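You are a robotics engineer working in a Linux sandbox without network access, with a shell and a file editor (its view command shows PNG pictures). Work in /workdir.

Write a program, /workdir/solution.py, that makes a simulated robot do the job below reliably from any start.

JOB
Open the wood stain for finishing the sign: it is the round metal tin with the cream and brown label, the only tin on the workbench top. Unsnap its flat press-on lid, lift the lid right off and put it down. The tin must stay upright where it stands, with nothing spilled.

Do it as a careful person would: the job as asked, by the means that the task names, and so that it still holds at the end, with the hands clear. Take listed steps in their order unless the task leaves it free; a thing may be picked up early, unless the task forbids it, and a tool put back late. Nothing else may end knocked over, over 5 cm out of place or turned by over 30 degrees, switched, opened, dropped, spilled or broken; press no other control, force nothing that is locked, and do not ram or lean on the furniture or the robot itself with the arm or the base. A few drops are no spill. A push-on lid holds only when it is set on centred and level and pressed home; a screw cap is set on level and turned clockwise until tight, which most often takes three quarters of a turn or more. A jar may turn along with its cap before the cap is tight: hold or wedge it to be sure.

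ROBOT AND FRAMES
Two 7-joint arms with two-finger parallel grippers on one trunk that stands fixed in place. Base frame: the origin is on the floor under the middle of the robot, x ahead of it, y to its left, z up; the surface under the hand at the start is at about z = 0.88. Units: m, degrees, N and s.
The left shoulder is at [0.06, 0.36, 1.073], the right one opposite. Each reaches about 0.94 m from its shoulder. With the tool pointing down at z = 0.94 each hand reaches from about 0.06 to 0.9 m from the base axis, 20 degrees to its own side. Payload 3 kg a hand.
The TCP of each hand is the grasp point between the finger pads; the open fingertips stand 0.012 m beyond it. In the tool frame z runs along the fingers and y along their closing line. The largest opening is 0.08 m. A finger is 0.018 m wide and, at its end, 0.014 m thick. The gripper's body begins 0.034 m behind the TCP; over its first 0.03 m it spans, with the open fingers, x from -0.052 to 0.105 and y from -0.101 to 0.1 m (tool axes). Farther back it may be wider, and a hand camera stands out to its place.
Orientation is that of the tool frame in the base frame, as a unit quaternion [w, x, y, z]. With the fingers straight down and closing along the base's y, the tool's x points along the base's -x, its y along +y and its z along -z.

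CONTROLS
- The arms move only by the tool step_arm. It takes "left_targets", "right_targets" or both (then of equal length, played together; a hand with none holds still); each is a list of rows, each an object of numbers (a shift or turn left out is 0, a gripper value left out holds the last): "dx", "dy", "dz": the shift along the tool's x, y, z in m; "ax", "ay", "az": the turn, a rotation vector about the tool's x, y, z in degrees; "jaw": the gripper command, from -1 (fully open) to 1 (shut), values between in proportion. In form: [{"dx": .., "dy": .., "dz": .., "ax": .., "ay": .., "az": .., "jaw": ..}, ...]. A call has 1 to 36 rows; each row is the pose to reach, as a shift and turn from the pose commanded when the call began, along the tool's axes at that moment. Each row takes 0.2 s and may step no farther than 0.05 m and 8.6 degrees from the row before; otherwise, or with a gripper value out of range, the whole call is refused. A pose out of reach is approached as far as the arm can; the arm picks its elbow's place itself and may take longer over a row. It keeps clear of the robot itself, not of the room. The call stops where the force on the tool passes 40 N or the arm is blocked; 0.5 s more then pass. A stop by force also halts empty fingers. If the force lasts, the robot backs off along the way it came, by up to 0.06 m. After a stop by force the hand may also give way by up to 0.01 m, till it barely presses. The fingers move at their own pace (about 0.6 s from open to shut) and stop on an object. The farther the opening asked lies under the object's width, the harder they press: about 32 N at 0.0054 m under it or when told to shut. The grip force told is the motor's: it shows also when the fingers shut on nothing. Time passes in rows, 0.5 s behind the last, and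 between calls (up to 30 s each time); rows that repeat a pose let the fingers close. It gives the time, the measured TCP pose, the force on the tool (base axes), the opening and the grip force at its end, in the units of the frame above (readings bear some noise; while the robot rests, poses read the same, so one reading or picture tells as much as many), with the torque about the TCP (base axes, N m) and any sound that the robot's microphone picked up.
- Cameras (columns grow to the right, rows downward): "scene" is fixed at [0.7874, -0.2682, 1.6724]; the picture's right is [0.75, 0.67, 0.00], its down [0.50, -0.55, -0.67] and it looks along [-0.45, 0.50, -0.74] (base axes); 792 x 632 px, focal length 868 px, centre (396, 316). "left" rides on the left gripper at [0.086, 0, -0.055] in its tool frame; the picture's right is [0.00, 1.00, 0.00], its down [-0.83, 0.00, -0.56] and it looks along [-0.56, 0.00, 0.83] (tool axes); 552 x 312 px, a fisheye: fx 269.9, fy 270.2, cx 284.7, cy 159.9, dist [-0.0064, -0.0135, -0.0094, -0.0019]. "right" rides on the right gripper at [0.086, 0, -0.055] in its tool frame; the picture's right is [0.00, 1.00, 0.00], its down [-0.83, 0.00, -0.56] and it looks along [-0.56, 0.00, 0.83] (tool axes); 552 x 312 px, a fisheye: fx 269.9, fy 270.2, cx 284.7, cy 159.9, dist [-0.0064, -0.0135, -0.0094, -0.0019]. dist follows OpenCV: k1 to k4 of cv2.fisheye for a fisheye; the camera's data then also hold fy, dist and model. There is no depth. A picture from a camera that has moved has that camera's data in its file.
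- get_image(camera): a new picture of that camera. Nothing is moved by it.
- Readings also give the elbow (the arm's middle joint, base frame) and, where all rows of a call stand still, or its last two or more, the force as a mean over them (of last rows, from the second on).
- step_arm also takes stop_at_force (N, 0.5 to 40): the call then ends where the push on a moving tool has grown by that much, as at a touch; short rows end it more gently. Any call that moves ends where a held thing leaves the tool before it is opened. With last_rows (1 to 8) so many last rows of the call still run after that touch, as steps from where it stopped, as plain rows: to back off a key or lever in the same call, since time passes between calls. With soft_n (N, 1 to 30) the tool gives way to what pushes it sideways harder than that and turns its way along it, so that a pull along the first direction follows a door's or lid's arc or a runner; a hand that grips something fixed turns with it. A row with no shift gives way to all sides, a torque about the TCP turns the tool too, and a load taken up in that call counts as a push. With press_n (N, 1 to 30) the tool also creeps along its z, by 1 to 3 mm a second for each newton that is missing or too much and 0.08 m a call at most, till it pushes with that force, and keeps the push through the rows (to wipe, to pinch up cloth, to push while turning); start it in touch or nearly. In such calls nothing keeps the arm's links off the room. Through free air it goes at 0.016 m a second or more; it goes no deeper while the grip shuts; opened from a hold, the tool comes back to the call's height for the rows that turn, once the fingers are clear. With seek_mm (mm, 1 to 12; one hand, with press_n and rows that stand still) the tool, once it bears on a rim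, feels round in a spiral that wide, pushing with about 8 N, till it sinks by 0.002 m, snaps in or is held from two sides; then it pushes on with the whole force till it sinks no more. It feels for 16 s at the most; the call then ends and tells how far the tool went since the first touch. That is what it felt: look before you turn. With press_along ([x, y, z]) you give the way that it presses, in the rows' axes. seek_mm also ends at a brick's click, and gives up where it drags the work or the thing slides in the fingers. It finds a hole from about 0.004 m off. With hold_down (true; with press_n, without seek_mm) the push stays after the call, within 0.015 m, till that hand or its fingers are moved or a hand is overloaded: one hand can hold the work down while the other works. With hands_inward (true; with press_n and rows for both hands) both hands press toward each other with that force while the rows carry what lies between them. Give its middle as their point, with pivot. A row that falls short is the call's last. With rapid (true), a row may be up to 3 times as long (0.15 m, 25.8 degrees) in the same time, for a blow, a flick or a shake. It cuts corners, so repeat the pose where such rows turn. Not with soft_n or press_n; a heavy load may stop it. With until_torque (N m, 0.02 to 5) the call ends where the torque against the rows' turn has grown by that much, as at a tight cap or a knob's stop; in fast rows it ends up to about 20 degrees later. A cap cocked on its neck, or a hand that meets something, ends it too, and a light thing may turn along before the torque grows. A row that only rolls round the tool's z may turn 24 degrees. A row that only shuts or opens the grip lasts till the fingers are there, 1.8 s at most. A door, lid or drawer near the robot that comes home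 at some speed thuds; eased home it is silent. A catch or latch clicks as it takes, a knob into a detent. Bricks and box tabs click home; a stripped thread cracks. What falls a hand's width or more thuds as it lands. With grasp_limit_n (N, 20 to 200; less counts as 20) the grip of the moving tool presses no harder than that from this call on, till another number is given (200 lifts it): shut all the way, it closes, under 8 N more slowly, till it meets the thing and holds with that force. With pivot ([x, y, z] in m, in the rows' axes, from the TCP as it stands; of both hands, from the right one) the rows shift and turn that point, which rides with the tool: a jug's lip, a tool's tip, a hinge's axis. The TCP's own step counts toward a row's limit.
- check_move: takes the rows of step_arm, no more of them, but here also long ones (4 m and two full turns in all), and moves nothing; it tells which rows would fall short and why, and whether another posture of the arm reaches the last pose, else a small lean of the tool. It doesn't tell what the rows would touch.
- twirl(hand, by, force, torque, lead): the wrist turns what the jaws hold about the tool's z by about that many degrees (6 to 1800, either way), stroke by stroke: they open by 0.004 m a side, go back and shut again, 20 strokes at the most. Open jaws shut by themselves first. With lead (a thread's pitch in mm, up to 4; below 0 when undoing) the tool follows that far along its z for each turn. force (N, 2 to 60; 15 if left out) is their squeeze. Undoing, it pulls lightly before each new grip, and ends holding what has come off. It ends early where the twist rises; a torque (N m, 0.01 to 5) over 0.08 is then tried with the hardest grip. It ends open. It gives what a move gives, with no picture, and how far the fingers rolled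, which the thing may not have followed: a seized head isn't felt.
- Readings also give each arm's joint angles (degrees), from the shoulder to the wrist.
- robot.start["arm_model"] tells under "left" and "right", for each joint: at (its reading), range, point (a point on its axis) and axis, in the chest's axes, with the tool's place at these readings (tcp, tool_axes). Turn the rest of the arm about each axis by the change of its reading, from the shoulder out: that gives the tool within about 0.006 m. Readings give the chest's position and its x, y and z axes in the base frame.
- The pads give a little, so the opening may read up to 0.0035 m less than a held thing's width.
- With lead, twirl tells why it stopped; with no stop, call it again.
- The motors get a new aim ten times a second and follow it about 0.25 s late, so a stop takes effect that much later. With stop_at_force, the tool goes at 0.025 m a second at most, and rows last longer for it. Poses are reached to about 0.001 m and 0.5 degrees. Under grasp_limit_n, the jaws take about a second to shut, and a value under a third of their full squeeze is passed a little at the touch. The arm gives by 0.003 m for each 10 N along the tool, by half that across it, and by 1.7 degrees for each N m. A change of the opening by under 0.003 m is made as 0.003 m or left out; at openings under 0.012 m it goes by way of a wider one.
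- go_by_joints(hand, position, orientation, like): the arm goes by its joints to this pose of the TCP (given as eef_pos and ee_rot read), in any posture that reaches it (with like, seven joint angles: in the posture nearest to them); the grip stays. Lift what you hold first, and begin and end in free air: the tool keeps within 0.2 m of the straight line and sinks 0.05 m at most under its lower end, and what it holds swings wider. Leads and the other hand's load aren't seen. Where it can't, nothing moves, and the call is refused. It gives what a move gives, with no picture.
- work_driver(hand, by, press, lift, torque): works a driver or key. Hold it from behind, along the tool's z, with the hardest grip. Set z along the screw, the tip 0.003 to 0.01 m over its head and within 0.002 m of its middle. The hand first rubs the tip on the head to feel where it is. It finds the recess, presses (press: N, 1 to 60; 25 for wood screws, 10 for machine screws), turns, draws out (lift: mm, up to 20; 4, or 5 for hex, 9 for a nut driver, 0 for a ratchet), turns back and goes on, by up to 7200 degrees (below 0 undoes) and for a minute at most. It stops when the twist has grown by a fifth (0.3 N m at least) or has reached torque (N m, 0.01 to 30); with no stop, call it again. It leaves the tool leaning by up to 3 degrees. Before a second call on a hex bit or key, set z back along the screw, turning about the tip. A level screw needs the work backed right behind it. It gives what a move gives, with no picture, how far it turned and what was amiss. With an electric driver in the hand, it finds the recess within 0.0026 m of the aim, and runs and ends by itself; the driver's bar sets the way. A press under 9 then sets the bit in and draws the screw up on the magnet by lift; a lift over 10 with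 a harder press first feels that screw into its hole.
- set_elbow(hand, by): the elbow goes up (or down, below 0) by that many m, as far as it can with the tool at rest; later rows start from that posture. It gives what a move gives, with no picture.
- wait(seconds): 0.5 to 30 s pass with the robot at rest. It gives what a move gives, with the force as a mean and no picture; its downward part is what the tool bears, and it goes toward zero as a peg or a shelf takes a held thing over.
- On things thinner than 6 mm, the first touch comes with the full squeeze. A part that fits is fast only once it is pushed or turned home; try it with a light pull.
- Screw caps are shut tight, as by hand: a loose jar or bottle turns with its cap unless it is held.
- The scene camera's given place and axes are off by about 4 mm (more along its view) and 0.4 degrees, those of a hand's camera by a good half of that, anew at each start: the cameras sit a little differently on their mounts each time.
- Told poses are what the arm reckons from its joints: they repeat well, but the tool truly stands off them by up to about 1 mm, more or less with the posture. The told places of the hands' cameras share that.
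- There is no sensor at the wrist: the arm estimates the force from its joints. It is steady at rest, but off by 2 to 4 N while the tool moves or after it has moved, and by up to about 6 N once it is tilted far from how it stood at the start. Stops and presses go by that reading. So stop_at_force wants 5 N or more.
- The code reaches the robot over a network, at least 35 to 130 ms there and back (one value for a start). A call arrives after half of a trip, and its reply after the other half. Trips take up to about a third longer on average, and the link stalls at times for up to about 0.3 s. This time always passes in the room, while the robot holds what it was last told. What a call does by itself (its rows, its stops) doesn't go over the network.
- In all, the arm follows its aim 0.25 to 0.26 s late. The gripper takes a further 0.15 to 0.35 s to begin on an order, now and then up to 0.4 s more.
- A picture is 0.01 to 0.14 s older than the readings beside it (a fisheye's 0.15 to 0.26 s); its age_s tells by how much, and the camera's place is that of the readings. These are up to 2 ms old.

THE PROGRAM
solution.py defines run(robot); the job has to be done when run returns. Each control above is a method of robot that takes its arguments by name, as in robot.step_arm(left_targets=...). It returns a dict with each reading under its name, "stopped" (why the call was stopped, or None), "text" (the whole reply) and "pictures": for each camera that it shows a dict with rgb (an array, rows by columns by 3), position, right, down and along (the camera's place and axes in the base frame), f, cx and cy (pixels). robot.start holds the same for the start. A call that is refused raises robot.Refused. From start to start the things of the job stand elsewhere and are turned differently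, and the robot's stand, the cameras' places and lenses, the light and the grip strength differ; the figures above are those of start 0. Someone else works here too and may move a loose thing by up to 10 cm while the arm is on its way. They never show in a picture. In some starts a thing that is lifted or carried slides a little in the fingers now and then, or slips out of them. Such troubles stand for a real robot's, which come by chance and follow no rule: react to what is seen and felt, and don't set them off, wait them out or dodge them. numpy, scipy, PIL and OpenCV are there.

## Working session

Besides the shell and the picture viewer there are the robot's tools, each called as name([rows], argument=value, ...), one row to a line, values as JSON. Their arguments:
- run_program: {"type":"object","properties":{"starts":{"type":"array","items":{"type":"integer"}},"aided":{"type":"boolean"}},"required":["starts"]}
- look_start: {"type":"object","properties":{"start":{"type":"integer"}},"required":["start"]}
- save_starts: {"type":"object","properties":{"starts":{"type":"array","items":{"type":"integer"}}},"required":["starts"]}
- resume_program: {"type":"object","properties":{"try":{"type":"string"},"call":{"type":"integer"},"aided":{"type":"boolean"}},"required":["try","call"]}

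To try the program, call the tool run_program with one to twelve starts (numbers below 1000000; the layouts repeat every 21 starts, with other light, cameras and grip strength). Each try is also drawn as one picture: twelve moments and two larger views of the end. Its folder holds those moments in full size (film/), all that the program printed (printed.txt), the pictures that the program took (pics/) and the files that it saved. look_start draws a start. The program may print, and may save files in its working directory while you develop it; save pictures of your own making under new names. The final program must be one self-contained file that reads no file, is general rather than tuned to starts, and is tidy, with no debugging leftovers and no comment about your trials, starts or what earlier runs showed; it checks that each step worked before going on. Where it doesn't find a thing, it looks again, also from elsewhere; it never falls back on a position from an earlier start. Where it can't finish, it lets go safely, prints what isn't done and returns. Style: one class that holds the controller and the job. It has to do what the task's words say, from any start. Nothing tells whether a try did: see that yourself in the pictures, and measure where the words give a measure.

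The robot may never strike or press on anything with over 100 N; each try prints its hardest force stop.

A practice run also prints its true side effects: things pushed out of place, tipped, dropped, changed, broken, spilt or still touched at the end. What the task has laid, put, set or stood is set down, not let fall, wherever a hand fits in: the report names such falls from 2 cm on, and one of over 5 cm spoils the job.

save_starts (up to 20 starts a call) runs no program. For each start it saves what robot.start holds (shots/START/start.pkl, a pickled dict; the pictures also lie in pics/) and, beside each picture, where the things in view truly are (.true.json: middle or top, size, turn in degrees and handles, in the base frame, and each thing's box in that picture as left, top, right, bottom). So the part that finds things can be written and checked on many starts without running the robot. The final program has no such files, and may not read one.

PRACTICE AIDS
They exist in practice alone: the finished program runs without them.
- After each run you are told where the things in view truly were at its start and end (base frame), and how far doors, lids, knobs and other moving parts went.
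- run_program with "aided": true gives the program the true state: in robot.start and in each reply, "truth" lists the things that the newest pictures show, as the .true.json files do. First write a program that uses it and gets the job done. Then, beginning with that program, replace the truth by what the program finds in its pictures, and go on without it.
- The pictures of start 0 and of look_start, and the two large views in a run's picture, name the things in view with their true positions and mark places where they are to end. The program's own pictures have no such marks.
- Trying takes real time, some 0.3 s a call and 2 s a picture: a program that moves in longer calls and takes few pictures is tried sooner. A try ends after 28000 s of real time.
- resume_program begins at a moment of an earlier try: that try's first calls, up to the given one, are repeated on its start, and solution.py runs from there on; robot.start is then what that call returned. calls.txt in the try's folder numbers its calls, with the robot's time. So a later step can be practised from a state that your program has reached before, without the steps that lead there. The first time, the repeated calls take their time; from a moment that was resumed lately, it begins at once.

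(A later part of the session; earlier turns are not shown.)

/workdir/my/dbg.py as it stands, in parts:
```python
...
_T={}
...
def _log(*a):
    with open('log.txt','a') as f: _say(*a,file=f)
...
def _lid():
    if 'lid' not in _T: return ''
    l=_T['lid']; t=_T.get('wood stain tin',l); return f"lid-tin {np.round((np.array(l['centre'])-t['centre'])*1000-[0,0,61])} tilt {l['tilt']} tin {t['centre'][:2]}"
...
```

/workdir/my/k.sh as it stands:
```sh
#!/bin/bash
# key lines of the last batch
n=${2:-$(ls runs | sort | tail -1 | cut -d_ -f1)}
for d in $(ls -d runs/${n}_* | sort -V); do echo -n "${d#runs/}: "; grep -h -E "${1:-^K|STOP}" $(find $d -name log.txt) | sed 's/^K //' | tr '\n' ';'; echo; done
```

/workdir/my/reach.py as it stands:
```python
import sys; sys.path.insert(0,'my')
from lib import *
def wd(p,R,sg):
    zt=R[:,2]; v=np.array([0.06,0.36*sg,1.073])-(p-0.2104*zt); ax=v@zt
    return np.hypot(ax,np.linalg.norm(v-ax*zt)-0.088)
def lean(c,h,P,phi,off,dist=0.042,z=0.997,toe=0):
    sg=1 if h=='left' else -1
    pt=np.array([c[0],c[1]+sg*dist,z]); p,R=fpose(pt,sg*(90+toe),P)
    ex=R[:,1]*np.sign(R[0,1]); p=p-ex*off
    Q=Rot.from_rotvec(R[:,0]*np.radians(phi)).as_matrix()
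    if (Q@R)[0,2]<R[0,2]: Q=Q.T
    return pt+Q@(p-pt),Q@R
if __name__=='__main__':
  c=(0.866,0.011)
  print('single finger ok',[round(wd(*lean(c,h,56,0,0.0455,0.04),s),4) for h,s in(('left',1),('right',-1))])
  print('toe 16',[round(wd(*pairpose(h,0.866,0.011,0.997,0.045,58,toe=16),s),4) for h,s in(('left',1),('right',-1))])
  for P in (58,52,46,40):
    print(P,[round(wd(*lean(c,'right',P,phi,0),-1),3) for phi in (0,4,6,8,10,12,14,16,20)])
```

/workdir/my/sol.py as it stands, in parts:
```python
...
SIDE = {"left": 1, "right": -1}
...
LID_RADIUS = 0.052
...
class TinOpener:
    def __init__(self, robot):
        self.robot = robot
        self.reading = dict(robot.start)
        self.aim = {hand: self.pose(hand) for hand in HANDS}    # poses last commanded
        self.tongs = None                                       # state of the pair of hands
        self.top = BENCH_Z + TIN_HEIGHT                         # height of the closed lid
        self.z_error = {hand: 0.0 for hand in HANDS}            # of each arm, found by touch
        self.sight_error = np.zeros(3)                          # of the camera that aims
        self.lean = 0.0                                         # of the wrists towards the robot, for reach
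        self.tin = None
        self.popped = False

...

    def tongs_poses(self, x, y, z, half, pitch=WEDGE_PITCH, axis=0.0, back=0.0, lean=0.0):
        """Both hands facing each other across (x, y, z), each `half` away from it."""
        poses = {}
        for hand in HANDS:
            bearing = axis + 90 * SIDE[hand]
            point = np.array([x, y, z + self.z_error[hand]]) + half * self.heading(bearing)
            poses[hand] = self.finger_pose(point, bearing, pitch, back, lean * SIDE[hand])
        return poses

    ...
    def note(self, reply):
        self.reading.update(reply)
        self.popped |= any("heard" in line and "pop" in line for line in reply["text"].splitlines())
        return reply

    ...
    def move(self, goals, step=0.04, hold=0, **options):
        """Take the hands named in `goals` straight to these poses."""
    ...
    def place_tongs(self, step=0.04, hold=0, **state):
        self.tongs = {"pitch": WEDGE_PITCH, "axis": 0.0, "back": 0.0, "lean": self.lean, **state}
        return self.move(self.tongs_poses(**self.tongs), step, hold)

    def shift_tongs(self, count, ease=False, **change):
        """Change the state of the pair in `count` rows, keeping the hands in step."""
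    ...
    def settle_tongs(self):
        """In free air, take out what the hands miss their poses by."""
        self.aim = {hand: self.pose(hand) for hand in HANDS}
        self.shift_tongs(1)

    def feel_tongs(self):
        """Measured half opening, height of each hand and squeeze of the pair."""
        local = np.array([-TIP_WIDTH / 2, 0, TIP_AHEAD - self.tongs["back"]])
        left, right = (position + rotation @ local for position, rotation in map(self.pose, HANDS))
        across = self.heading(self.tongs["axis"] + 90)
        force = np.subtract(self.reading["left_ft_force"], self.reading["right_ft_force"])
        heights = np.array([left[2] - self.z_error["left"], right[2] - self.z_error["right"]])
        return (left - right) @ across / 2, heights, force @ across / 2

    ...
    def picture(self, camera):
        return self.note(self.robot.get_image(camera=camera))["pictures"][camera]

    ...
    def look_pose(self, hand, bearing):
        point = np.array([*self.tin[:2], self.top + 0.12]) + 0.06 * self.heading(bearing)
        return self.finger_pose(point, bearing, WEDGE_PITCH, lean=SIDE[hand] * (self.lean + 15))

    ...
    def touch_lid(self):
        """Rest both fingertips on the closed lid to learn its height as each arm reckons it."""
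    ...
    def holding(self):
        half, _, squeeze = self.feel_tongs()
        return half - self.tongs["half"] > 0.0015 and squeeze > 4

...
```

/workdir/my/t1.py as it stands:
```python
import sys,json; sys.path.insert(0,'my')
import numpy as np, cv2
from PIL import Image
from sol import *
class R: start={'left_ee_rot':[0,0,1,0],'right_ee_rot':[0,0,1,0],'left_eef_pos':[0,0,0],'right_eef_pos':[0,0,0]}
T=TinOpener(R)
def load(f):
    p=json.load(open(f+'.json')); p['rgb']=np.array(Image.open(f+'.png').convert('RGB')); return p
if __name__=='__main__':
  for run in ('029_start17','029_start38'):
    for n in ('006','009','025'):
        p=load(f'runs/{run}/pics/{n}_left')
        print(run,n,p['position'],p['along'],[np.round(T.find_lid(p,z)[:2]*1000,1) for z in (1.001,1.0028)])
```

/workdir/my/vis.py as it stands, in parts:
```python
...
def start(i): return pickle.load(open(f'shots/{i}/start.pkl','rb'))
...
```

run_program(starts=[17,38,59,80,101,122], aided=true)

```text
start 17: the program ran to its end; ended at 32 s after 24 calls; force stops 0; side effects: stain tin/cap is still touched; picture: runs/030_start17/film.png
truly, at the start (base frame, m): wood stain tin middle [0.866, 0.011, 0.938], turned -45.0 degrees; index card middle [0.559, -0.332, 0.881], turned -131.0 degrees; rubber stamp middle [0.658, -0.431, 0.919], turned -135.0 degrees; pencil middle [0.686, -0.12, 0.884], turned -123.0 degrees; steel parts dish middle [0.439, -0.495, 0.901], turned -45.0 degrees; paint brush middle [0.803, -0.152, 0.888], turned -140.0 degrees; lid middle [0.866, 0.011, 0.999], turned -45.0 degrees; right workbench drawer middle [0.663, -0.28, 0.759], slid to 0.0 (shut 0.0, open 0.385)
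truly, at the end (base frame, m): wood stain tin middle [0.869, 0.011, 0.938], turned -47.0 degrees; lid middle [0.851, 0.011, 1.064], turned -32.0 degrees; paint brush middle [0.803, -0.152, 0.888], turned -140.0 degrees; stirring rod middle [0.859, -0.208, 0.883], turned -130.0 degrees; pencil middle [0.686, -0.12, 0.884], turned -123.0 degrees; double-sided sign middle [1.032, 0.13, 0.886], turned -133.0 degrees; paper cup middle [0.923, -0.357, 0.936], turned -45.0 degrees; glue bottle middle [1.202, -0.183, 0.967], turned -135.0 degrees; index card middle [0.559, -0.332, 0.881], turned -131.0 degrees
truly, parts that move: right workbench drawer slides from 0 (shut) to 385 (open) mm: 0 at the start, 0 to 0 on the way, 0 at the end; left workbench drawer slides from 0 (shut) to 385 (open) mm: 0 at the start, 0 to 0 on the way, 0 at the end

start 38: the program ran to its end; ended at 29 s after 21 calls; force stops 0; side effects: stain tin is still touched; stain tin/cap is still touched; picture: runs/030_start38/film.png
truly, at the start (base frame, m): wood stain tin middle [0.866, 0.011, 0.938], turned -45.0 degrees; index card middle [0.559, -0.332, 0.881], turned -131.0 degrees; lid middle [0.866, 0.011, 0.999], turned -45.0 degrees; pencil middle [0.686, -0.12, 0.884], turned -123.0 degrees; rubber stamp middle [0.658, -0.431, 0.919], turned -135.0 degrees; paint brush middle [0.803, -0.152, 0.888], turned -140.0 degrees
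truly, at the end (base frame, m): wood stain tin middle [0.87, 0.011, 0.938], turned -45.0 degrees; lid middle [0.87, 0.011, 0.999], turned -45.0 degrees; paint brush middle [0.803, -0.152, 0.888], turned -140.0 degrees; stirring rod middle [0.859, -0.209, 0.883], turned -130.0 degrees; double-sided sign middle [1.032, 0.13, 0.886], turned -133.0 degrees; pencil middle [0.686, -0.12, 0.884], turned -123.0 degrees; glue bottle middle [1.202, -0.184, 0.967], turned -135.0 degrees; index card middle [0.559, -0.332, 0.881], turned -131.0 degrees; rubber stamp middle [0.658, -0.431, 0.919], turned -135.0 degrees
truly, parts that move: left workbench drawer slides from 0 (shut) to 385 (open) mm: 0 at the start, 0 to 0 on the way, 0 at the end; right workbench drawer slides from 0 (shut) to 385 (open) mm: 0 at the start, 0 to 0 on the way, 0 at the end

start 59: the program ran to its end; ended at 29 s after 21 calls; force stops 0; side effects: stain tin is still touched; stain tin/cap is still touched; picture: runs/030_start59/film.png
truly, at the start (base frame, m): wood stain tin middle [0.866, 0.011, 0.938], turned -45.0 degrees; index card middle [0.559, -0.332, 0.881], turned -131.0 degrees; rubber stamp middle [0.658, -0.431, 0.919], turned -135.0 degrees; pencil middle [0.686, -0.12, 0.884], turned -123.0 degrees; paint brush middle [0.803, -0.152, 0.888], turned -140.0 degrees; steel parts dish middle [0.438, -0.495, 0.901], turned -45.0 degrees; stirring rod middle [0.859, -0.209, 0.883], turned -130.0 degrees; lid middle [0.866, 0.011, 0.999], turned -45.0 degrees
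truly, at the end (base frame, m): wood stain tin middle [0.869, 0.012, 0.938], turned -43.0 degrees; lid middle [0.869, 0.012, 0.999], turned -43.0 degrees; paint brush middle [0.803, -0.152, 0.888], turned -140.0 degrees; stirring rod middle [0.859, -0.209, 0.883], turned -130.0 degrees; double-sided sign middle [1.032, 0.13, 0.886], turned -133.0 degrees; pencil middle [0.686, -0.12, 0.884], turned -123.0 degrees; paper cup middle [0.923, -0.357, 0.936], turned -45.0 degrees; glue bottle middle [1.202, -0.184, 0.967], turned -135.0 degrees; index card middle [0.559, -0.332, 0.881], turned -131.0 degrees; rubber stamp middle [0.658, -0.431, 0.919], turned -135.0 degrees
truly, parts that move: left workbench drawer slides from 0 (shut) to 385 (open) mm: 0 at the start, 0 to 0 on the way, 0 at the end; right workbench drawer slides from 0 (shut) to 385 (open) mm: 0 at the start, 0 to 0 on the way, 0 at the end

start 80: the program ran to its end; ended at 31 s after 24 calls; force stops 0; side effects: stain tin/cap is still touched; picture: runs/030_start80/film.png
truly, at the start (base frame, m): wood stain tin middle [0.866, 0.011, 0.938], turned -45.0 degrees; index card middle [0.559, -0.332, 0.881], turned -131.0 degrees; pencil middle [0.686, -0.12, 0.884], turned -123.0 degrees; lid middle [0.866, 0.011, 0.999], turned -45.0 degrees; rubber stamp middle [0.658, -0.431, 0.919], turned -135.0 degrees; paint brush middle [0.803, -0.152, 0.888], turned -140.0 degrees
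truly, at the end (base frame, m): wood stain tin middle [0.869, 0.011, 0.938], turned -44.0 degrees; lid middle [0.857, 0.009, 1.066], turned -43.0 degrees; paint brush middle [0.803, -0.152, 0.888], turned -140.0 degrees; stirring rod middle [0.859, -0.208, 0.883], turned -130.0 degrees; pencil middle [0.686, -0.12, 0.884], turned -123.0 degrees; double-sided sign middle [1.032, 0.13, 0.886], turned -133.0 degrees; paper cup middle [0.923, -0.357, 0.936], turned -45.0 degrees; glue bottle middle [1.202, -0.183, 0.967], turned -135.0 degrees; index card middle [0.559, -0.332, 0.881], turned -131.0 degrees
truly, parts that move: left workbench drawer slides from 0 (shut) to 385 (open) mm: 0 at the start, 0 to 0 on the way, 0 at the end; right workbench drawer slides from 0 (shut) to 385 (open) mm: 0 at the start, 0 to 0 on the way, 0 at the end

start 101: the program ran to its end; ended at 27 s after 21 calls; force stops 0; side effects: stain tin is still touched; stain tin/cap is still touched; picture: runs/030_start101/film.png
truly, at the start (base frame, m): wood stain tin middle [0.866, 0.011, 0.938], turned -45.0 degrees; pencil middle [0.686, -0.12, 0.884], turned -123.0 degrees; index card middle [0.559, -0.332, 0.881], turned -131.0 degrees; paint brush middle [0.803, -0.152, 0.888], turned -140.0 degrees; rubber stamp middle [0.658, -0.431, 0.919], turned -135.0 degrees; lid middle [0.866, 0.011, 0.999], turned -45.0 degrees; stirring rod middle [0.859, -0.209, 0.883], turned -130.0 degrees; right workbench drawer middle [0.663, -0.28, 0.759], slid to 0.0 (shut 0.0, open 0.385); steel parts dish middle [0.438, -0.495, 0.901], turned -45.0 degrees
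truly, at the end (base frame, m): wood stain tin middle [0.868, 0.01, 0.938], turned -47.0 degrees; lid middle [0.868, 0.01, 0.999], turned -47.0 degrees; paint brush middle [0.803, -0.152, 0.888], turned -140.0 degrees; stirring rod middle [0.859, -0.209, 0.883], turned -130.0 degrees; double-sided sign middle [1.032, 0.13, 0.886], turned -133.0 degrees; pencil middle [0.686, -0.12, 0.884], turned -123.0 degrees; paper cup middle [0.923, -0.357, 0.936], turned -45.0 degrees; glue bottle middle [1.202, -0.184, 0.967], turned -135.0 degrees; index card middle [0.559, -0.332, 0.881], turned -131.0 degrees; rubber stamp middle [0.658, -0.431, 0.919], turned -135.0 degrees
truly, parts that move: right workbench drawer slides from 0 (shut) to 385 (open) mm: 0 at the start, 0 to 0 on the way, 0 at the end; left workbench drawer slides from 0 (shut) to 385 (open) mm: 0 at the start, 0 to 0 on the way, 0 at the end

start 122: the program ran to its end; ended at 28 s after 21 calls; force stops 0; side effects: stain tin is still touched; stain tin/cap is still touched; picture: runs/030_start122/film.png
truly, at the start (base frame, m): wood stain tin middle [0.866, 0.011, 0.938], turned -45.0 degrees; index card middle [0.559, -0.332, 0.881], turned -131.0 degrees; pencil middle [0.686, -0.12, 0.884], turned -123.0 degrees; rubber stamp middle [0.658, -0.431, 0.919], turned -135.0 degrees; paint brush middle [0.803, -0.152, 0.888], turned -140.0 degrees; stirring rod middle [0.859, -0.208, 0.883], turned -130.0 degrees; lid middle [0.866, 0.011, 0.999], turned -45.0 degrees; right workbench drawer middle [0.663, -0.28, 0.759], slid to 0.0 (shut 0.0, open 0.385); paper cup middle [0.923, -0.357, 0.936], turned -45.0 degrees; steel parts dish middle [0.439, -0.495, 0.901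], turned -45.0 degrees; funnel middle [0.856, -0.53, 0.942], turned -45.0 degrees
truly, at the end (base frame, m): wood stain tin middle [0.868, 0.01, 0.938], turned -47.0 degrees; lid middle [0.868, 0.01, 0.999], turned -47.0 degrees; paint brush middle [0.803, -0.152, 0.888], turned -140.0 degrees; stirring rod middle [0.859, -0.208, 0.883], turned -130.0 degrees; double-sided sign middle [1.032, 0.13, 0.886], turned -133.0 degrees; pencil middle [0.686, -0.12, 0.884], turned -123.0 degrees; glue bottle middle [1.202, -0.183, 0.967], turned -135.0 degrees; index card middle [0.559, -0.332, 0.881], turned -131.0 degrees; rubber stamp middle [0.658, -0.431, 0.919], turned -135.0 degrees
truly, parts that move: right workbench drawer slides from 0 (shut) to 385 (open) mm: 0 at the start, 0 to 0 on the way, 0 at the end; left workbench drawer slides from 0 (shut) to 385 (open) mm: 0 at the start, 0 to 0 on the way, 0 at the end
```

```bash
cd /workdir && my/k.sh; for s in 17 38 101; do echo == $s; tail -n +6 runs/030_start$s/log.txt; done
```

```text
030_start17: touch True top 1002.4 dz 0.7;par 11.5 0.002 0.009;pop True o 16 lid-tin [-3.  1. 13.] tilt 2 tin [0.869, 0.011];up True lid-tin [-18.   0.  65.] tilt 3 tin [0.869, 0.011];
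030_start38: touch True top 1002.1 dz -0.2;par 11.5 0.002 0.007;pop False o 18 lid-tin [0. 0. 0.] tilt 0 tin [0.87, 0.011];
030_start59: touch True top 1003.4 dz 0.1;par 14 0.012 0.007;pop False o 18 lid-tin [0. 0. 0.] tilt 0 tin [0.869, 0.012];
030_start80: touch True top 1002.7 dz -0.3;par 11.5 0.002 0.007;pop True o 18 lid-tin [ 3. -3. 17.] tilt 5 tin [0.869, 0.011];up True lid-tin [-12.  -2.  67.] tilt 6 tin [0.869, 0.011];
030_start101: touch True top 1002.9 dz 0.3;par 11.5 0.012 0.007;pop False o 18 lid-tin [0. 0. 0.] tilt 0 tin [0.868, 0.01];
030_start122: touch True top 1003.1 dz 0.2;par 11.5 0.012 0.007;pop False o 18 lid-tin [0. 0. 0.] tilt 0 tin [0.868, 0.01];
== 17
K par 11.5 0.002 0.009
  cmd h58.0 z-2.7 | h57.7 z[-2.8 -3. ] H0 
  cmd h58.0 z-2.7 | h57.9 z[-2.7 -2.6] H-0 
     F [0.2, 0.9, -2.2] [1.0, 1.0, 1.3]
  cmd h50.5 z-2.7 | h52.6 z[-1.7 -2.5] H4 
     F [-0.3, 5.6, -2.6] [0.9, -3.2, 1.2]
  cmd h50.5 z-5.0 | h52.6 z[-4.9 -5.2] H4 
     F [0.8, 5.1, -0.8] [0.7, -3.6, 1.0]
  cmd h50.5 z-7.0 | h52.7 z[-4.9 -5.2] H5 
     F [0.3, 5.5, 1.5] [1.8, -3.7, 4.2]
  cmd h50.5 z-9.0 | h52.7 z[-4.9 -5.2] H5 
     F [-1.2, 5.7, 4.0] [1.7, -3.6, 6.5]
  cmd h47.0 z-8.0 | h52.7 z[-4.6 -5.3] H10 
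     F [-0.8, 10.1, 1.5] [0.3, -8.9, 4.7]
  cmd h46.0 z-5.0 | h52.4 z[-4.4 -5.1] H11 
  cmd h44.0 z-5.0 | h52.2 z[-4.5 -4.9] H13 
  cmd h42.0 z-5.0 | h52.0 z[-4.5 -3.7] H15 
  cmd h40.0 z-5.0 | h51.9 z[-4.4 -3. ] H19 
  cmd h38.0 z-5.0 | h51.9 z[-4.5 -3. ] H22 
  cmd h36.0 z-5.0 | h46.0 z[-0.7 -0.5] H16 P
K pop True o 16 lid-tin [-3.  1. 13.] tilt 2 tin [0.869, 0.011]
  cmd h38.0 z-2.0 | h46.1 z[ 0.  -0.1] H13 P
  cmd h38.0 z50.0 | h45.8 z[51.  50.7] H13 P
K up True lid-tin [-18.   0.  65.] tilt 3 tin [0.869, 0.011]
== 38
K par 11.5 0.002 0.007
  cmd h58.0 z-2.7 | h57.8 z[-2.4 -2.7] H1 
  cmd h58.0 z-2.7 | h58.2 z[-2.7 -1.9] H-0 
     F [1.7, 0.2, -1.4] [1.7, 0.5, -2.2]
  cmd h50.5 z-2.7 | h53.3 z[-2.4 -2.8] H6 
     F [0.3, 4.5, -1.6] [-1.9, -6.6, -3.5]
  cmd h50.5 z-5.0 | h53.5 z[-4.5 -4.5] H5 
     F [-0.1, 4.3, -0.5] [-0.5, -5.5, -3.6]
  cmd h50.5 z-7.0 | h53.6 z[-4.9 -4.5] H4 
     F [0.4, 3.9, 1.1] [-0.4, -4.1, -1.2]
  cmd h47.0 z-6.0 | h53.4 z[-4.9 -4.5] H10 
     F [0.0, 9.0, 0.5] [0.3, -11.4, -2.9]
  cmd h46.0 z-5.0 | h53.3 z[-4.9 -4.5] H12 
  cmd h44.0 z-5.0 | h53.3 z[-4.9 -4.4] H13 
  cmd h42.0 z-5.0 | h53.1 z[-4.6 -4.5] H17 
  cmd h40.0 z-5.0 | h52.9 z[-4.8 -4.4] H20 
  cmd h38.0 z-5.0 | h52.9 z[-4.7 -4.5] H25 
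  cmd h36.0 z-5.0 | h52.8 z[-4.6 -4.5] H28 
  cmd h34.0 z-5.0 | h52.9 z[-4.7 -4.4] H31 
K pop False o 18 lid-tin [0. 0. 0.] tilt 0 tin [0.87, 0.011]
== 101
K par 11.5 0.012 0.007
  cmd h58.0 z-2.7 | h58.0 z[-2.5 -2.7] H1 
  cmd h58.0 z-2.7 | h58.3 z[-2.8 -2.7] H1 
     F [-1.4, 0.9, 2.2] [1.1, -0.4, 0.3]
  cmd h50.5 z-2.7 | h53.9 z[-2.9 -3. ] H6 
     F [-0.2, 7.7, 1.0] [1.0, -5.3, -0.4]
  cmd h50.5 z-5.0 | h53.9 z[-2.8 -3.1] H7 
     F [-0.1, 7.3, 3.5] [0.4, -6.0, 3.2]
  cmd h50.5 z-7.0 | h53.9 z[-2.9 -3.2] H7 
     F [-0.5, 7.2, 6.1] [0.4, -6.0, 4.2]
  cmd h47.0 z-6.0 | h53.7 z[-2.9 -3.4] H11 
     F [-1.3, 12.2, 3.9] [0.6, -9.9, 4.3]
  cmd h46.0 z-5.0 | h53.5 z[-2.9 -3.4] H12 
  cmd h44.0 z-5.0 | h53.3 z[-2.7 -3.6] H14 
  cmd h42.0 z-5.0 | h53.3 z[-2.5 -3.6] H18 
  cmd h40.0 z-5.0 | h52.9 z[-2.6 -3.5] H21 
  cmd h38.0 z-5.0 | h52.6 z[-2.5 -3.2] H23 
  cmd h36.0 z-5.0 | h52.3 z[-2.6 -3. ] H24 
  cmd h34.0 z-5.0 | h52.0 z[-2.5 -3.1] H27 
K pop False o 18 lid-tin [0. 0. 0.] tilt 0 tin [0.868, 0.01]
```

```bash
cd /workdir && cp my/sol.py my/sol_v1.py && python3 - <<'E'
s=open('my/sol.py').read()
s=s.replace("axis=0.0, back=0.0, lean=0.0):\n        \"\"\"Both","axis=0.0, back=0.0, lean=0.0, toe=0.0):\n        \"\"\"Both")
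s=s.replace("bearing = axis + 90 * SIDE[hand]","bearing = axis + (90 + toe) * SIDE[hand]")
s=s.replace('"lean": self.lean, **state}','"lean": self.lean, "toe": self.toe, **state}')
s=s.replace("        self.tin = None\n","        self.toe = 0.0\n        self.tin = None\n")
s=s.replace("return (left - right) @ across / 2, heights","return (left - right) @ across / 2 / np.cos(np.radians(self.tongs[\"toe\"])), heights")
open('my/sol.py','w').write(s)
E
cat > my/t2.py <<'E'
import sys; sys.path.insert(0,'my')
from t1 import *
from reach import wd
for P in (58,52):
  for toe in (0,6,11.25):
    print(P,toe,[round(max(wd(*p,SIDE[h]) for h,p in T.tongs_poses(0.866,0.011,1.0,0.04,pitch=P,lean=l,toe=toe).items()),3) for l in (0,2,4,6,8,10,12)])
E
python3 my/t2.py
cat > my/f2.py <<'E'

def run(robot):
    s=TinOpener(robot); s.note(robot.start)
    s.lean=14; s.toe=11.25; s.tin=np.array(_T['lid']['centre']); s.tin[2]=s.top
    s.move({'left':s.look_pose('left',90),'right':s.look_pose('right',-90)})
    s.lean=6
    s.touch_lid(); top=s.top
    s.lean=4.5
    def F(): _log('     F',s.reading['left_ft_force'],s.reading['right_ft_force'])
    s.place_tongs(x=s.tin[0]-0.01,y=s.tin[1],z=top+0.02,half=0.068)
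    s.shift_tongs(4,x=s.tin[0],z=top-0.0027,half=0.058); s.settle_tongs(); F()
    s.shift_tongs(6,half=0.0495); F()
    s.shift_tongs(2,z=top-0.006); F()
    s.shift_tongs(2,z=top-0.0055,half=0.047); F()
    for o in np.arange(0.006,0.0185,0.002):
        went=s.shift_tongs(1,z=top-0.005,half=LID_RADIUS-o)
        if not went or s.popped: break
    s.picture('left'); _log('K pop',s.popped,'o %.0f'%(o*1000),_lid())
    if not s.popped: return
    s.shift_tongs(2,z=top-0.002,half=LID_RADIUS-0.014)
    s.shift_tongs(10,ease=True,z=top+0.05,x=s.tongs['x']-0.014)
    s.picture('left'); _log('K up',s.holding(),_lid())
E
cat my/sol.py my/dbg.py my/f2.py > solution.py
```

```text
58 0 [np.float64(0.751), np.float64(0.744), np.float64(0.737), np.float64(0.73), np.float64(0.723), np.float64(0.716), np.float64(0.71)]
58 6 [np.float64(0.735), np.float64(0.728), np.float64(0.722), np.float64(0.715), np.float64(0.709), np.float64(0.702), np.float64(0.696)]
58 11.25 [np.float64(0.722), np.float64(0.715), np.float64(0.709), np.float64(0.703), np.float64(0.697), np.float64(0.691), np.float64(0.686)]
52 0 [np.float64(0.745), np.float64(0.738), np.float64(0.731), np.float64(0.724), np.float64(0.717), np.float64(0.71), np.float64(0.704)]
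52 6 [np.float64(0.727), np.float64(0.721), np.float64(0.714), np.float64(0.707), np.float64(0.701), np.float64(0.695), np.float64(0.689)]
52 11.25 [np.float64(0.713), np.float64(0.706), np.float64(0.7), np.float64(0.694), np.float64(0.688), np.float64(0.683), np.float64(0.678)]
```

run_program(starts=[17,38,59], aided=true)

```text
start 17: the program ran to its end; ended at 30 s after 22 calls; force stops 0; side effects: none; picture: runs/031_start17/film.png
truly, at the start (base frame, m): wood stain tin middle [0.866, 0.011, 0.938], turned -45.0 degrees; index card middle [0.559, -0.332, 0.881], turned -131.0 degrees; rubber stamp middle [0.658, -0.431, 0.919], turned -135.0 degrees; pencil middle [0.686, -0.12, 0.884], turned -123.0 degrees; steel parts dish middle [0.439, -0.495, 0.901], turned -45.0 degrees; paint brush middle [0.803, -0.152, 0.888], turned -140.0 degrees; lid middle [0.866, 0.011, 0.999], turned -45.0 degrees; right workbench drawer middle [0.663, -0.28, 0.759], slid to 0.0 (shut 0.0, open 0.385)
truly, at the end (base frame, m): wood stain tin middle [0.878, 0.013, 0.938], turned -46.0 degrees; lid middle [0.89, 0.012, 0.999], turned -46.0 degrees; paint brush middle [0.803, -0.152, 0.888], turned -140.0 degrees; stirring rod middle [0.859, -0.208, 0.883], turned -130.0 degrees; pencil middle [0.686, -0.12, 0.884], turned -123.0 degrees; double-sided sign middle [1.032, 0.13, 0.886], turned -133.0 degrees; paper cup middle [0.923, -0.357, 0.936], turned -45.0 degrees; glue bottle middle [1.202, -0.183, 0.967], turned -135.0 degrees; index card middle [0.559, -0.332, 0.881], turned -131.0 degrees
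truly, parts that move: right workbench drawer slides from 0 (shut) to 385 (open) mm: 0 at the start, 0 to 0 on the way, 0 at the end; left workbench drawer slides from 0 (shut) to 385 (open) mm: 0 at the start, 0 to 0 on the way, 0 at the end

start 38: the program ran to its end; ended at 26 s after 17 calls; force stops 1, the hardest at 40 N; side effects: none; picture: runs/031_start38/film.png
truly, at the start (base frame, m): wood stain tin middle [0.866, 0.011, 0.938], turned -45.0 degrees; index card middle [0.559, -0.332, 0.881], turned -131.0 degrees; lid middle [0.866, 0.011, 0.999], turned -45.0 degrees; pencil middle [0.686, -0.12, 0.884], turned -123.0 degrees; rubber stamp middle [0.658, -0.431, 0.919], turned -135.0 degrees; paint brush middle [0.803, -0.152, 0.888], turned -140.0 degrees
truly, at the end (base frame, m): wood stain tin middle [0.873, 0.01, 0.938], turned -48.0 degrees; lid middle [0.889, 0.01, 0.999], turned -47.0 degrees; paint brush middle [0.803, -0.152, 0.888], turned -140.0 degrees; stirring rod middle [0.859, -0.209, 0.883], turned -130.0 degrees; pencil middle [0.686, -0.12, 0.884], turned -123.0 degrees; double-sided sign middle [1.032, 0.13, 0.886], turned -133.0 degrees; paper cup middle [0.923, -0.357, 0.936], turned -45.0 degrees; glue bottle middle [1.202, -0.184, 0.967], turned -135.0 degrees; index card middle [0.559, -0.332, 0.881], turned -131.0 degrees
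truly, parts that move: left workbench drawer slides from 0 (shut) to 385 (open) mm: 0 at the start, 0 to 0 on the way, 0 at the end; right workbench drawer slides from 0 (shut) to 385 (open) mm: 0 at the start, 0 to 0 on the way, 0 at the end

start 59: the program ran to its end; ended at 27 s after 20 calls; force stops 0; side effects: stain tin is still touched; stain tin/cap is still touched; picture: runs/031_start59/film.png
truly, at the start (base frame, m): wood stain tin middle [0.866, 0.011, 0.938], turned -45.0 degrees; index card middle [0.559, -0.332, 0.881], turned -131.0 degrees; rubber stamp middle [0.658, -0.431, 0.919], turned -135.0 degrees; pencil middle [0.686, -0.12, 0.884], turned -123.0 degrees; paint brush middle [0.803, -0.152, 0.888], turned -140.0 degrees; steel parts dish middle [0.438, -0.495, 0.901], turned -45.0 degrees; stirring rod middle [0.859, -0.209, 0.883], turned -130.0 degrees; lid middle [0.866, 0.011, 0.999], turned -45.0 degrees
truly, at the end (base frame, m): wood stain tin middle [0.891, 0.011, 0.939], turned -44.0 degrees; lid middle [0.891, 0.011, 0.999], turned -44.0 degrees; paint brush middle [0.803, -0.152, 0.888], turned -140.0 degrees; stirring rod middle [0.859, -0.209, 0.883], turned -130.0 degrees; double-sided sign middle [1.032, 0.13, 0.886], turned -133.0 degrees; pencil middle [0.686, -0.12, 0.884], turned -123.0 degrees; paper cup middle [0.923, -0.357, 0.936], turned -45.0 degrees; glue bottle middle [1.202, -0.184, 0.967], turned -135.0 degrees; index card middle [0.559, -0.332, 0.881], turned -131.0 degrees; rubber stamp middle [0.658, -0.431, 0.919], turned -135.0 degrees
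truly, parts that move: left workbench drawer slides from 0 (shut) to 385 (open) mm: 0 at the start, 0 to 0 on the way, 0 at the end; right workbench drawer slides from 0 (shut) to 385 (open) mm: 0 at the start, 0 to 0 on the way, 0 at the end
```

```bash
cd /workdir && my/k.sh; for s in 17 38 59; do echo == $s; tail -n +6 runs/031_start$s/log.txt; done
```

```text
031_start17: touch True top 1001.4 dz 1.0;pop True o 14 lid-tin [12.  0.  1.] tilt 5 tin [0.878, 0.012];up False lid-tin [12. -1.  0.] tilt 0 tin [0.878, 0.013];
031_start38: touch True top 1001.3 dz -0.3;pop True o 6 lid-tin [12.  0.  0.] tilt 0 tin [0.871, 0.011];STOP stopped in row 3 (left hand): the force on the tool passed its limit at 40 N (th;up False lid-tin [16.  0.  0.] tilt 0 tin [0.873, 0.01];
031_start59: touch True top 1002.2 dz 0.2;pop False o 18 lid-tin [ 0.  0. -1.] tilt 0 tin [0.891, 0.011];
== 17
K touch True top 1001.4 dz 1.0
  cmd h58.0 z-2.7 | h58.1 z[-2.5 -3.4] H-0 
  cmd h58.0 z-2.7 | h57.8 z[-2.6 -2. ] H-0 
     F [-0.1, 1.4, -2.1] [0.7, 1.5, 0.5]
  cmd h49.5 z-2.7 | h51.7 z[-2.3 -2. ] H5 
     F [-1.2, 6.2, -2.0] [-0.7, -4.6, 0.6]
  cmd h49.5 z-6.0 | h51.6 z[-3.6 -3.5] H6 
     F [-1.5, 6.0, -0.1] [-0.9, -5.2, 2.5]
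  cmd h47.0 z-5.5 | h50.6 z[-4.3 -3.9] H7 
     F [-2.0, 7.8, -0.2] [0.0, -5.9, 3.0]
  cmd h46.0 z-5.0 | h50.5 z[-4.2 -4.1] H9 
  cmd h44.0 z-5.0 | h50.4 z[-4.1 -3.9] H12 
  cmd h42.0 z-5.0 | h50.2 z[-4.1 -4.1] H15 
  cmd h40.0 z-5.0 | h50.0 z[-3.9 -4. ] H17 
  cmd h38.0 z-5.0 | h43.5 z[ 0.8 -1.7] H10 P
K pop True o 14 lid-tin [12.  0.  1.] tilt 5 tin [0.878, 0.012]
  cmd h38.0 z-2.0 | h41.6 z[ 1.7 -0.2] H6 P
  cmd h38.0 z50.0 | h37.7 z[49.6 49.9] H-1 P
K up False lid-tin [12. -1.  0.] tilt 0 tin [0.878, 0.013]
== 38
  cmd h58.0 z-2.7 | h57.9 z[-2.4 -2.5] H0 
  cmd h58.0 z-2.7 | h57.7 z[-2.4 -3.4] H-1 
     F [1.1, -1.4, -3.4] [1.5, 0.2, -2.2]
  cmd h49.5 z-2.7 | h52.5 z[-2.  -3.7] H6 
     F [0.4, 4.8, -2.3] [-0.7, -8.0, -2.9]
  cmd h49.5 z-6.0 | h52.3 z[-3.8 -4.2] H5 
     F [-0.3, 4.4, -0.1] [0.2, -5.8, 0.8]
  cmd h47.0 z-5.5 | h52.2 z[-3.7 -4.1] H9 
     F [-0.8, 8.2, -1.6] [-0.5, -9.0, 0.7]
  cmd h46.0 z-5.0 | h49.3 z[-2.7 -2.7] H5 P
K pop True o 6 lid-tin [12.  0.  0.] tilt 0 tin [0.871, 0.011]
STOP stopped in row 3 (left hand): the force on the tool passed its limit at 40 N (th
  cmd h38.0 z-2.0 | h47.3 z[-0.7 -1.7] H1 P
  cmd h38.0 z50.0 | h38.5 z[48.9 50.9] H1 P
K up False lid-tin [16.  0.  0.] tilt 0 tin [0.873, 0.01]
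== 59
  cmd h58.0 z-2.7 | h57.8 z[-2.8 -2.9] H-1 
  cmd h58.0 z-2.7 | h58.1 z[-2.5 -2.5] H-1 
     F [1.1, -1.2, 0.1] [-0.6, 0.6, -0.7]
  cmd h49.5 z-2.7 | h51.7 z[-2.1 -3.4] H3 
     F [0.8, 3.4, -0.2] [-1.1, -3.4, -0.4]
  cmd h49.5 z-6.0 | h51.5 z[-3.8 -3.7] H4 
     F [-0.1, 3.5, 2.3] [-2.2, -3.7, 2.6]
  cmd h47.0 z-5.5 | h51.5 z[-3.8 -3.6] H7 
     F [-0.7, 6.4, 1.7] [-3.0, -7.5, 2.2]
  cmd h46.0 z-5.0 | h48.5 z[-4.2 -4.3] H4 
  cmd h44.0 z-5.0 | h47.0 z[-4.6 -4.5] H6 
  cmd h42.0 z-5.0 | h46.8 z[-4.5 -4.5] H8 
  cmd h40.0 z-5.0 | h46.5 z[-4.3 -4.5] H11 
  cmd h38.0 z-5.0 | h46.4 z[-4.3 -4.5] H14 
  cmd h36.0 z-5.0 | h46.0 z[-4.6 -4.3] H17 
  cmd h34.0 z-5.0 | h45.8 z[-4.4 -4.4] H20 
K pop False o 18 lid-tin [ 0.  0. -1.] tilt 0 tin [0.891, 0.011]
```

```bash
cd /workdir && python3 - <<'E'
import json,glob
for s in range(21):
    for f in glob.glob(f'shots/{s}/**/*.true.json',recursive=True):
        t=json.load(open(f)); t=t.get('things',t) if isinstance(t,dict) else t
        a=[x for x in t if x['name']=='wood stain tin']
        if a: print(s,a[0]['centre'][:2],a[0]['yaw'],'phase %.1f'%((a[0]['yaw']+11.25)%22.5-11.25)); break
E
grep -h -E "P$|H" runs/028_start49/log.txt | sed -n 5,18p; my/k.sh "prise" 028
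```

```text
0 [0.541, 0.048] -9.0 phase -9.0
1 [0.527, -0.036] 175.0 phase -5.0
2 [0.527, 0.08] 99.0 phase 9.0
3 [0.65, -0.057] 0.0 phase 0.0
4 [0.599, -0.029] -36.0 phase 9.0
5 [0.626, 0.063] 75.0 phase 7.5
6 [0.554, 0.023] -38.0 phase 7.0
7 [0.65, -0.083] 0.0 phase 0.0
8 [0.6, 0.007] 8.0 phase 8.0
9 [0.586, 0.084] 123.0 phase 10.5
10 [0.601, -0.077] -168.0 phase -10.5
11 [0.645, 0.016] -163.0 phase -5.5
12 [0.609, -0.032] 178.0 phase -2.0
13 [0.595, -0.003] -4.0 phase -4.0
14 [0.643, 0.032] -175.0 phase 5.0
15 [0.606, 0.077] 72.0 phase 4.5
16 [0.649, 0.106] -99.0 phase -9.0
17 [0.866, 0.011] -45.0 phase 0.0
18 [0.583, -0.041] 179.0 phase -1.0
19 [0.581, 0.07] 0.0 phase 0.0
20 [0.578, 0.02] 0.0 phase 0.0
  cmd h58.0 z-2.7 | h57.8 z[-3.2 -2.8] H1 
  cmd h58.0 z-2.7 | h57.7 z[-2.3 -2.6] H1 
  cmd h49.5 z-2.7 | h52.7 z[-2.5 -2.3] H7 
  cmd h49.5 z-5.0 | h52.7 z[-4.  -3.9] H7 
  cmd h47.0 z-4.7 | h52.6 z[-3.9 -3.9] H11 
  cmd h46.0 z-4.0 | h52.6 z[-3.9 -3.8] H14 
  cmd h44.0 z-4.0 | h52.5 z[-3.8 -3.8] H17 
  cmd h42.0 z-4.0 | h46.9 z[-1.2 -0.4] H9 P
  cmd h40.0 z-4.0 | h45.7 z[-0.5  0.1] H13 P
  cmd h38.0 z-2.0 | h44.5 z[0.6 0.8] H14 P
  cmd h38.0 z50.0 | h43.4 z[50.  50.3] H11 P
  cmd h46.4 z63.4 | h51.7 z[63. 64.] H11 P
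  cmd h46.4 z63.4 | h51.5 z[64.6 62.2] H14 P
  cmd h46.4 z-81.3 | h51.6 z[-79.4 -83.3] H14 P
028_start42: prise True popped True lid-tin [ 0.  1. 67.] tilt 4 tin [0.541, 0.05];
028_start43: prise True popped True lid-tin [-1.  0. 66.] tilt 3 tin [0.525, -0.035];
028_start44: prise True popped True lid-tin [ 0.  1. 68.] tilt 1 tin [0.527, 0.079];
028_start45: prise True popped True lid-tin [-2.  2. 64.] tilt 5 tin [0.639, -0.058];
028_start46: prise True popped True lid-tin [ 0. -1. 67.] tilt 4 tin [0.599, -0.029];
028_start47: prise True popped True lid-tin [ 0.  0. 69.] tilt 1 tin [0.627, 0.063];
028_start49: prise True popped True lid-tin [ 0.  0. 66.] tilt 9 tin [0.641, -0.083];
028_start51: prise True popped True lid-tin [-2.  2. 63.] tilt 9 tin [0.586, 0.085];
028_start52: prise True popped True lid-tin [-1. -1. 68.] tilt 2 tin [0.601, -0.075];
028_start53: prise True popped True lid-tin [-1.  2. 65.] tilt 5 tin [0.644, 0.016];
```

```bash
cd /workdir && cat > my/f3.py <<'E'

def run(robot):
    import random
    s=TinOpener(robot); s.note(robot.start)
    rnd=random.Random(int(robot.start['pictures']['scene']['rgb'].astype(int).sum()))
    lean=11.5; ahead=rnd.choice([0.003,0.008]); deep=0.007
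    s.lean=lean; s.tin=np.array(_T['lid']['centre']); s.tin[2]=s.top
    s.move({'left':s.look_pose('left',90),'right':s.look_pose('right',-90)})
    s.touch_lid(); top=s.top
    _log('K par',lean,ahead,deep)
    s.place_tongs(x=s.tin[0]+ahead,y=s.tin[1],z=top+0.02,half=0.068)
    s.shift_tongs(4,z=top-0.0035,half=0.058); s.settle_tongs()
    s.shift_tongs(6,half=0.0505)
    s.shift_tongs(3,z=top-deep)
    s.shift_tongs(2,z=top-deep+0.001,half=0.047)
    for o in np.arange(0.006,0.0185,0.002):
        went=s.shift_tongs(1,z=top-0.005,half=LID_RADIUS-o)
        if not went or s.popped: break
    s.picture('left'); _log('K pop',s.popped,'o %.0f'%(o*1000),_lid())
    if not s.popped: return
    s.shift_tongs(2,z=top-0.002,half=LID_RADIUS-0.014)
    s.shift_tongs(10,ease=True,z=top+0.05,x=s.tongs['x']-0.014)
    s.picture('left'); _log('K up',s.holding(),_lid())
E
cat my/sol.py my/dbg.py my/f3.py > solution.py
```

```text
(no output)
```

run_program(starts=[0,2,4,9,10,51], aided=true)

```text
start 0: the program ran to its end; ended at 26 s after 20 calls; force stops 1, the hardest at 40 N; side effects: stain tin is still touched; stain tin/cap is still touched; picture: runs/032_start0/film.png
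truly, at the start (base frame, m): wood stain tin middle [0.541, 0.048, 0.938], turned -9.0 degrees; lid middle [0.541, 0.048, 0.999], turned -9.0 degrees; pencil middle [0.57, -0.15, 0.884], turned -78.0 degrees; index card middle [0.63, -0.39, 0.881], turned -86.0 degrees; double-sided sign middle [0.683, 0.401, 0.886], turned -88.0 degrees; rubber stamp middle [0.77, -0.39, 0.919], turned -90.0 degrees; paint brush middle [0.72, 0.039, 0.888], turned -95.0 degrees
truly, at the end (base frame, m): wood stain tin middle [0.544, 0.049, 0.938], turned -10.0 degrees; lid middle [0.544, 0.049, 0.999], turned -10.0 degrees; pencil middle [0.57, -0.15, 0.884], turned -78.0 degrees; paint brush middle [0.72, 0.039, 0.888], turned -95.0 degrees; stirring rod middle [0.8, 0.039, 0.883], turned -85.0 degrees; double-sided sign middle [0.683, 0.401, 0.886], turned -88.0 degrees; paper cup middle [0.95, -0.021, 0.936], turned 0.0 degrees; glue bottle middle [0.98, 0.17, 0.967], turned -90.0 degrees; rubber stamp middle [0.77, -0.39, 0.919], turned -90.0 degrees

start 2: the program ran to its end; ended at 26 s after 20 calls; force stops 0; side effects: stain tin/cap is still touched; picture: runs/032_start2/film.png
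truly, at the start (base frame, m): wood stain tin middle [0.527, 0.08, 0.938], turned 99.0 degrees; lid middle [0.527, 0.08, 0.999], turned 99.0 degrees; double-sided sign middle [0.683, 0.277, 0.886], turned -88.0 degrees; vice jaw middle [0.485, 0.62, 0.95], slid to -0.0 (shut 0.0, open 0.08); pencil middle [0.57, -0.2, 0.884], turned -78.0 degrees; vice screw bar middle [0.41, 0.62, 0.926], turned to -0.0 degrees (shut 0.0, open 200.0); paint brush middle [0.72, -0.085, 0.888], turned -95.0 degrees; stirring rod middle [0.8, -0.085, 0.883], turned -85.0 degrees
truly, at the end (base frame, m): wood stain tin middle [0.528, 0.079, 0.938], turned 99.0 degrees; lid middle [0.513, 0.08, 1.065], turned 100.0 degrees; double-sided sign middle [0.683, 0.277, 0.886], turned -88.0 degrees; paint brush middle [0.72, -0.085, 0.888], turned -95.0 degrees; stirring rod middle [0.8, -0.085, 0.883], turned -85.0 degrees
truly, parts that move: vice jaw slides from 0 (shut) to 80 (open) mm: -0 at the start, -0 to -0 on the way, -0 at the end; vice screw bar turns from 0 (shut) to 200 (open) degrees: -0 at the start, -0 to -0 on the way, -0 at the end

start 4: the program ran to its end; ended at 29 s after 22 calls; force stops 0; side effects: stain tin/cap is still touched; picture: runs/032_start4/film.png
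truly, at the start (base frame, m): wood stain tin middle [0.599, -0.029, 0.938], turned -36.0 degrees; lid middle [0.599, -0.029, 0.999], turned -36.0 degrees; pencil middle [0.57, -0.2, 0.884], turned -78.0 degrees; index card middle [0.63, -0.44, 0.881], turned -86.0 degrees; double-sided sign middle [0.761, 0.222, 0.886], turned -88.0 degrees; rubber stamp middle [0.77, -0.44, 0.919], turned -90.0 degrees; paint brush middle [0.798, -0.14, 0.888], turned -95.0 degrees; right workbench drawer middle [0.667, -0.329, 0.759], slid to 0.0 (shut 0.0, open 0.385); stirring rod middle [0.878, -0.14, 0.883], turned -85.0 degrees; glue bottle middle [0.98, 0.12, 0.967], turned -90.0 degrees; steel parts dish middle [0.66, -0.64, 0.901], turned 0.0 degrees; funnel middle [0.98, -0.37, 0.942], turned 0.0 degrees
truly, at the end (base frame, m): wood stain tin middle [0.601, -0.029, 0.938], turned -34.0 degrees; lid middle [0.585, -0.029, 1.065], turned -30.0 degrees; pencil middle [0.57, -0.2, 0.884], turned -78.0 degrees; paint brush middle [0.798, -0.14, 0.888], turned -95.0 degrees; double-sided sign middle [0.761, 0.222, 0.886], turned -88.0 degrees; stirring rod middle [0.878, -0.14, 0.883], turned -85.0 degrees; right workbench drawer middle [0.667, -0.329, 0.759], slid to 0.0 (shut 0.0, open 0.385); index card middle [0.63, -0.44, 0.881], turned -86.0 degrees; glue bottle middle [0.98, 0.12, 0.967], turned -90.0 degrees; rubber stamp middle [0.77, -0.44, 0.919], turned -90.0 degrees
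truly, parts that move: right workbench drawer slides from 0 (shut) to 385 (open) mm: 0 at the start, 0 to 0 on the way, 0 at the end

start 9: the program ran to its end; ended at 25 s after 20 calls; force stops 0; side effects: stain tin is still touched; stain tin/cap is still touched; picture: runs/032_start9/film.png
truly, at the start (base frame, m): wood stain tin middle [0.586, 0.084, 0.938], turned 123.0 degrees; lid middle [0.586, 0.084, 0.999], turned 123.0 degrees; paint brush middle [0.72, -0.077, 0.888], turned -95.0 degrees; pencil middle [0.57, -0.25, 0.884], turned -78.0 degrees; stirring rod middle [0.8, -0.077, 0.883], turned -85.0 degrees; vice jaw middle [0.485, 0.57, 0.95], slid to -0.0 (shut 0.0, open 0.08); paper cup middle [0.95, -0.137, 0.936], turned 0.0 degrees; double-sided sign middle [0.683, 0.285, 0.886], turned -88.0 degrees; vice screw bar middle [0.41, 0.57, 0.926], turned to -0.0 degrees (shut 0.0, open 200.0)
truly, at the end (base frame, m): wood stain tin middle [0.586, 0.084, 0.938], turned 124.0 degrees; lid middle [0.586, 0.084, 0.999], turned 124.0 degrees; paint brush middle [0.72, -0.077, 0.888], turned -95.0 degrees; double-sided sign middle [0.683, 0.285, 0.886], turned -88.0 degrees; stirring rod middle [0.8, -0.077, 0.883], turned -85.0 degrees; pencil middle [0.57, -0.25, 0.884], turned -78.0 degrees; glue bottle middle [0.98, 0.07, 0.967], turned -90.0 degrees; paper cup middle [0.95, -0.137, 0.936], turned 0.0 degrees; oil can middle [0.98, 0.28, 0.973], turned -80.0 degrees; vice jaw middle [0.485, 0.57, 0.95], slid to -0.0 (shut 0.0, open 0.08)
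truly, parts that move: vice jaw slides from 0 (shut) to 80 (open) mm: -0 at the start, -0 to -0 on the way, -0 at the end; vice screw bar turns from 0 (shut) to 200 (open) degrees: -0 at the start, -0 to -0 on the way, -0 at the end

start 10: the program ran to its end; ended at 26 s after 20 calls; force stops 0; side effects: stain tin/cap is still touched; picture: runs/032_start10/film.png
truly, at the start (base frame, m): wood stain tin middle [0.601, -0.077, 0.938], turned -168.0 degrees; pencil middle [0.62, -0.25, 0.884], turned -78.0 degrees; lid middle [0.601, -0.077, 0.999], turned -168.0 degrees; index card middle [0.68, -0.49, 0.881], turned -86.0 degrees; rubber stamp middle [0.82, -0.49, 0.919], turned -90.0 degrees; paint brush middle [0.77, -0.018, 0.888], turned -95.0 degrees; right workbench drawer middle [0.717, -0.379, 0.759], slid to 0.0 (shut 0.0, open 0.385)
truly, at the end (base frame, m): wood stain tin middle [0.603, -0.078, 0.938], turned -170.0 degrees; lid middle [0.593, -0.079, 1.063], turned -169.0 degrees; pencil middle [0.62, -0.25, 0.884], turned -78.0 degrees; paint brush middle [0.77, -0.018, 0.888], turned -95.0 degrees; stirring rod middle [0.85, -0.018, 0.883], turned -85.0 degrees; double-sided sign middle [0.733, 0.344, 0.886], turned -88.0 degrees; paper cup middle [1.0, -0.078, 0.936], turned 0.0 degrees; rubber stamp middle [0.82, -0.49, 0.919], turned -90.0 degrees
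truly, parts that move: right workbench drawer slides from 0 (shut) to 385 (open) mm: 0 at the start, 0 to 0 on the way, 0 at the end; left workbench drawer slides from 0 (shut) to 385 (open) mm: 0 at the start, 0 to 0 on the way, 0 at the end

start 51: the program ran to its end; ended at 28 s after 19 calls; force stops 0; side effects: stain tin/cap is still touched; picture: runs/032_start51/film.png
truly, at the start (base frame, m): wood stain tin middle [0.586, 0.084, 0.938], turned 123.0 degrees; lid middle [0.586, 0.084, 0.999], turned 123.0 degrees; vice jaw middle [0.485, 0.57, 0.95], slid to -0.0 (shut 0.0, open 0.08); pencil middle [0.57, -0.25, 0.884], turned -78.0 degrees; double-sided sign middle [0.683, 0.285, 0.886], turned -88.0 degrees; vice screw bar middle [0.41, 0.57, 0.926], turned to -0.0 degrees (shut 0.0, open 200.0); paint brush middle [0.72, -0.077, 0.888], turned -95.0 degrees
truly, at the end (base frame, m): wood stain tin middle [0.586, 0.084, 0.938], turned 123.0 degrees; lid middle [0.574, 0.086, 1.065], turned 108.0 degrees; paint brush middle [0.72, -0.077, 0.888], turned -95.0 degrees; double-sided sign middle [0.683, 0.285, 0.886], turned -88.0 degrees; stirring rod middle [0.8, -0.077, 0.883], turned -85.0 degrees; glue bottle middle [0.98, 0.07, 0.967], turned -90.0 degrees; paper cup middle [0.95, -0.137, 0.936], turned 0.0 degrees; oil can middle [0.98, 0.28, 0.973], turned -80.0 degrees
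truly, parts that move: vice jaw slides from 0 (shut) to 80 (open) mm: -0 at the start, -0 to -0 on the way, -0 at the end; vice screw bar turns from 0 (shut) to 200 (open) degrees: -0 at the start, -0 to -0 on the way, -0 at the end
```

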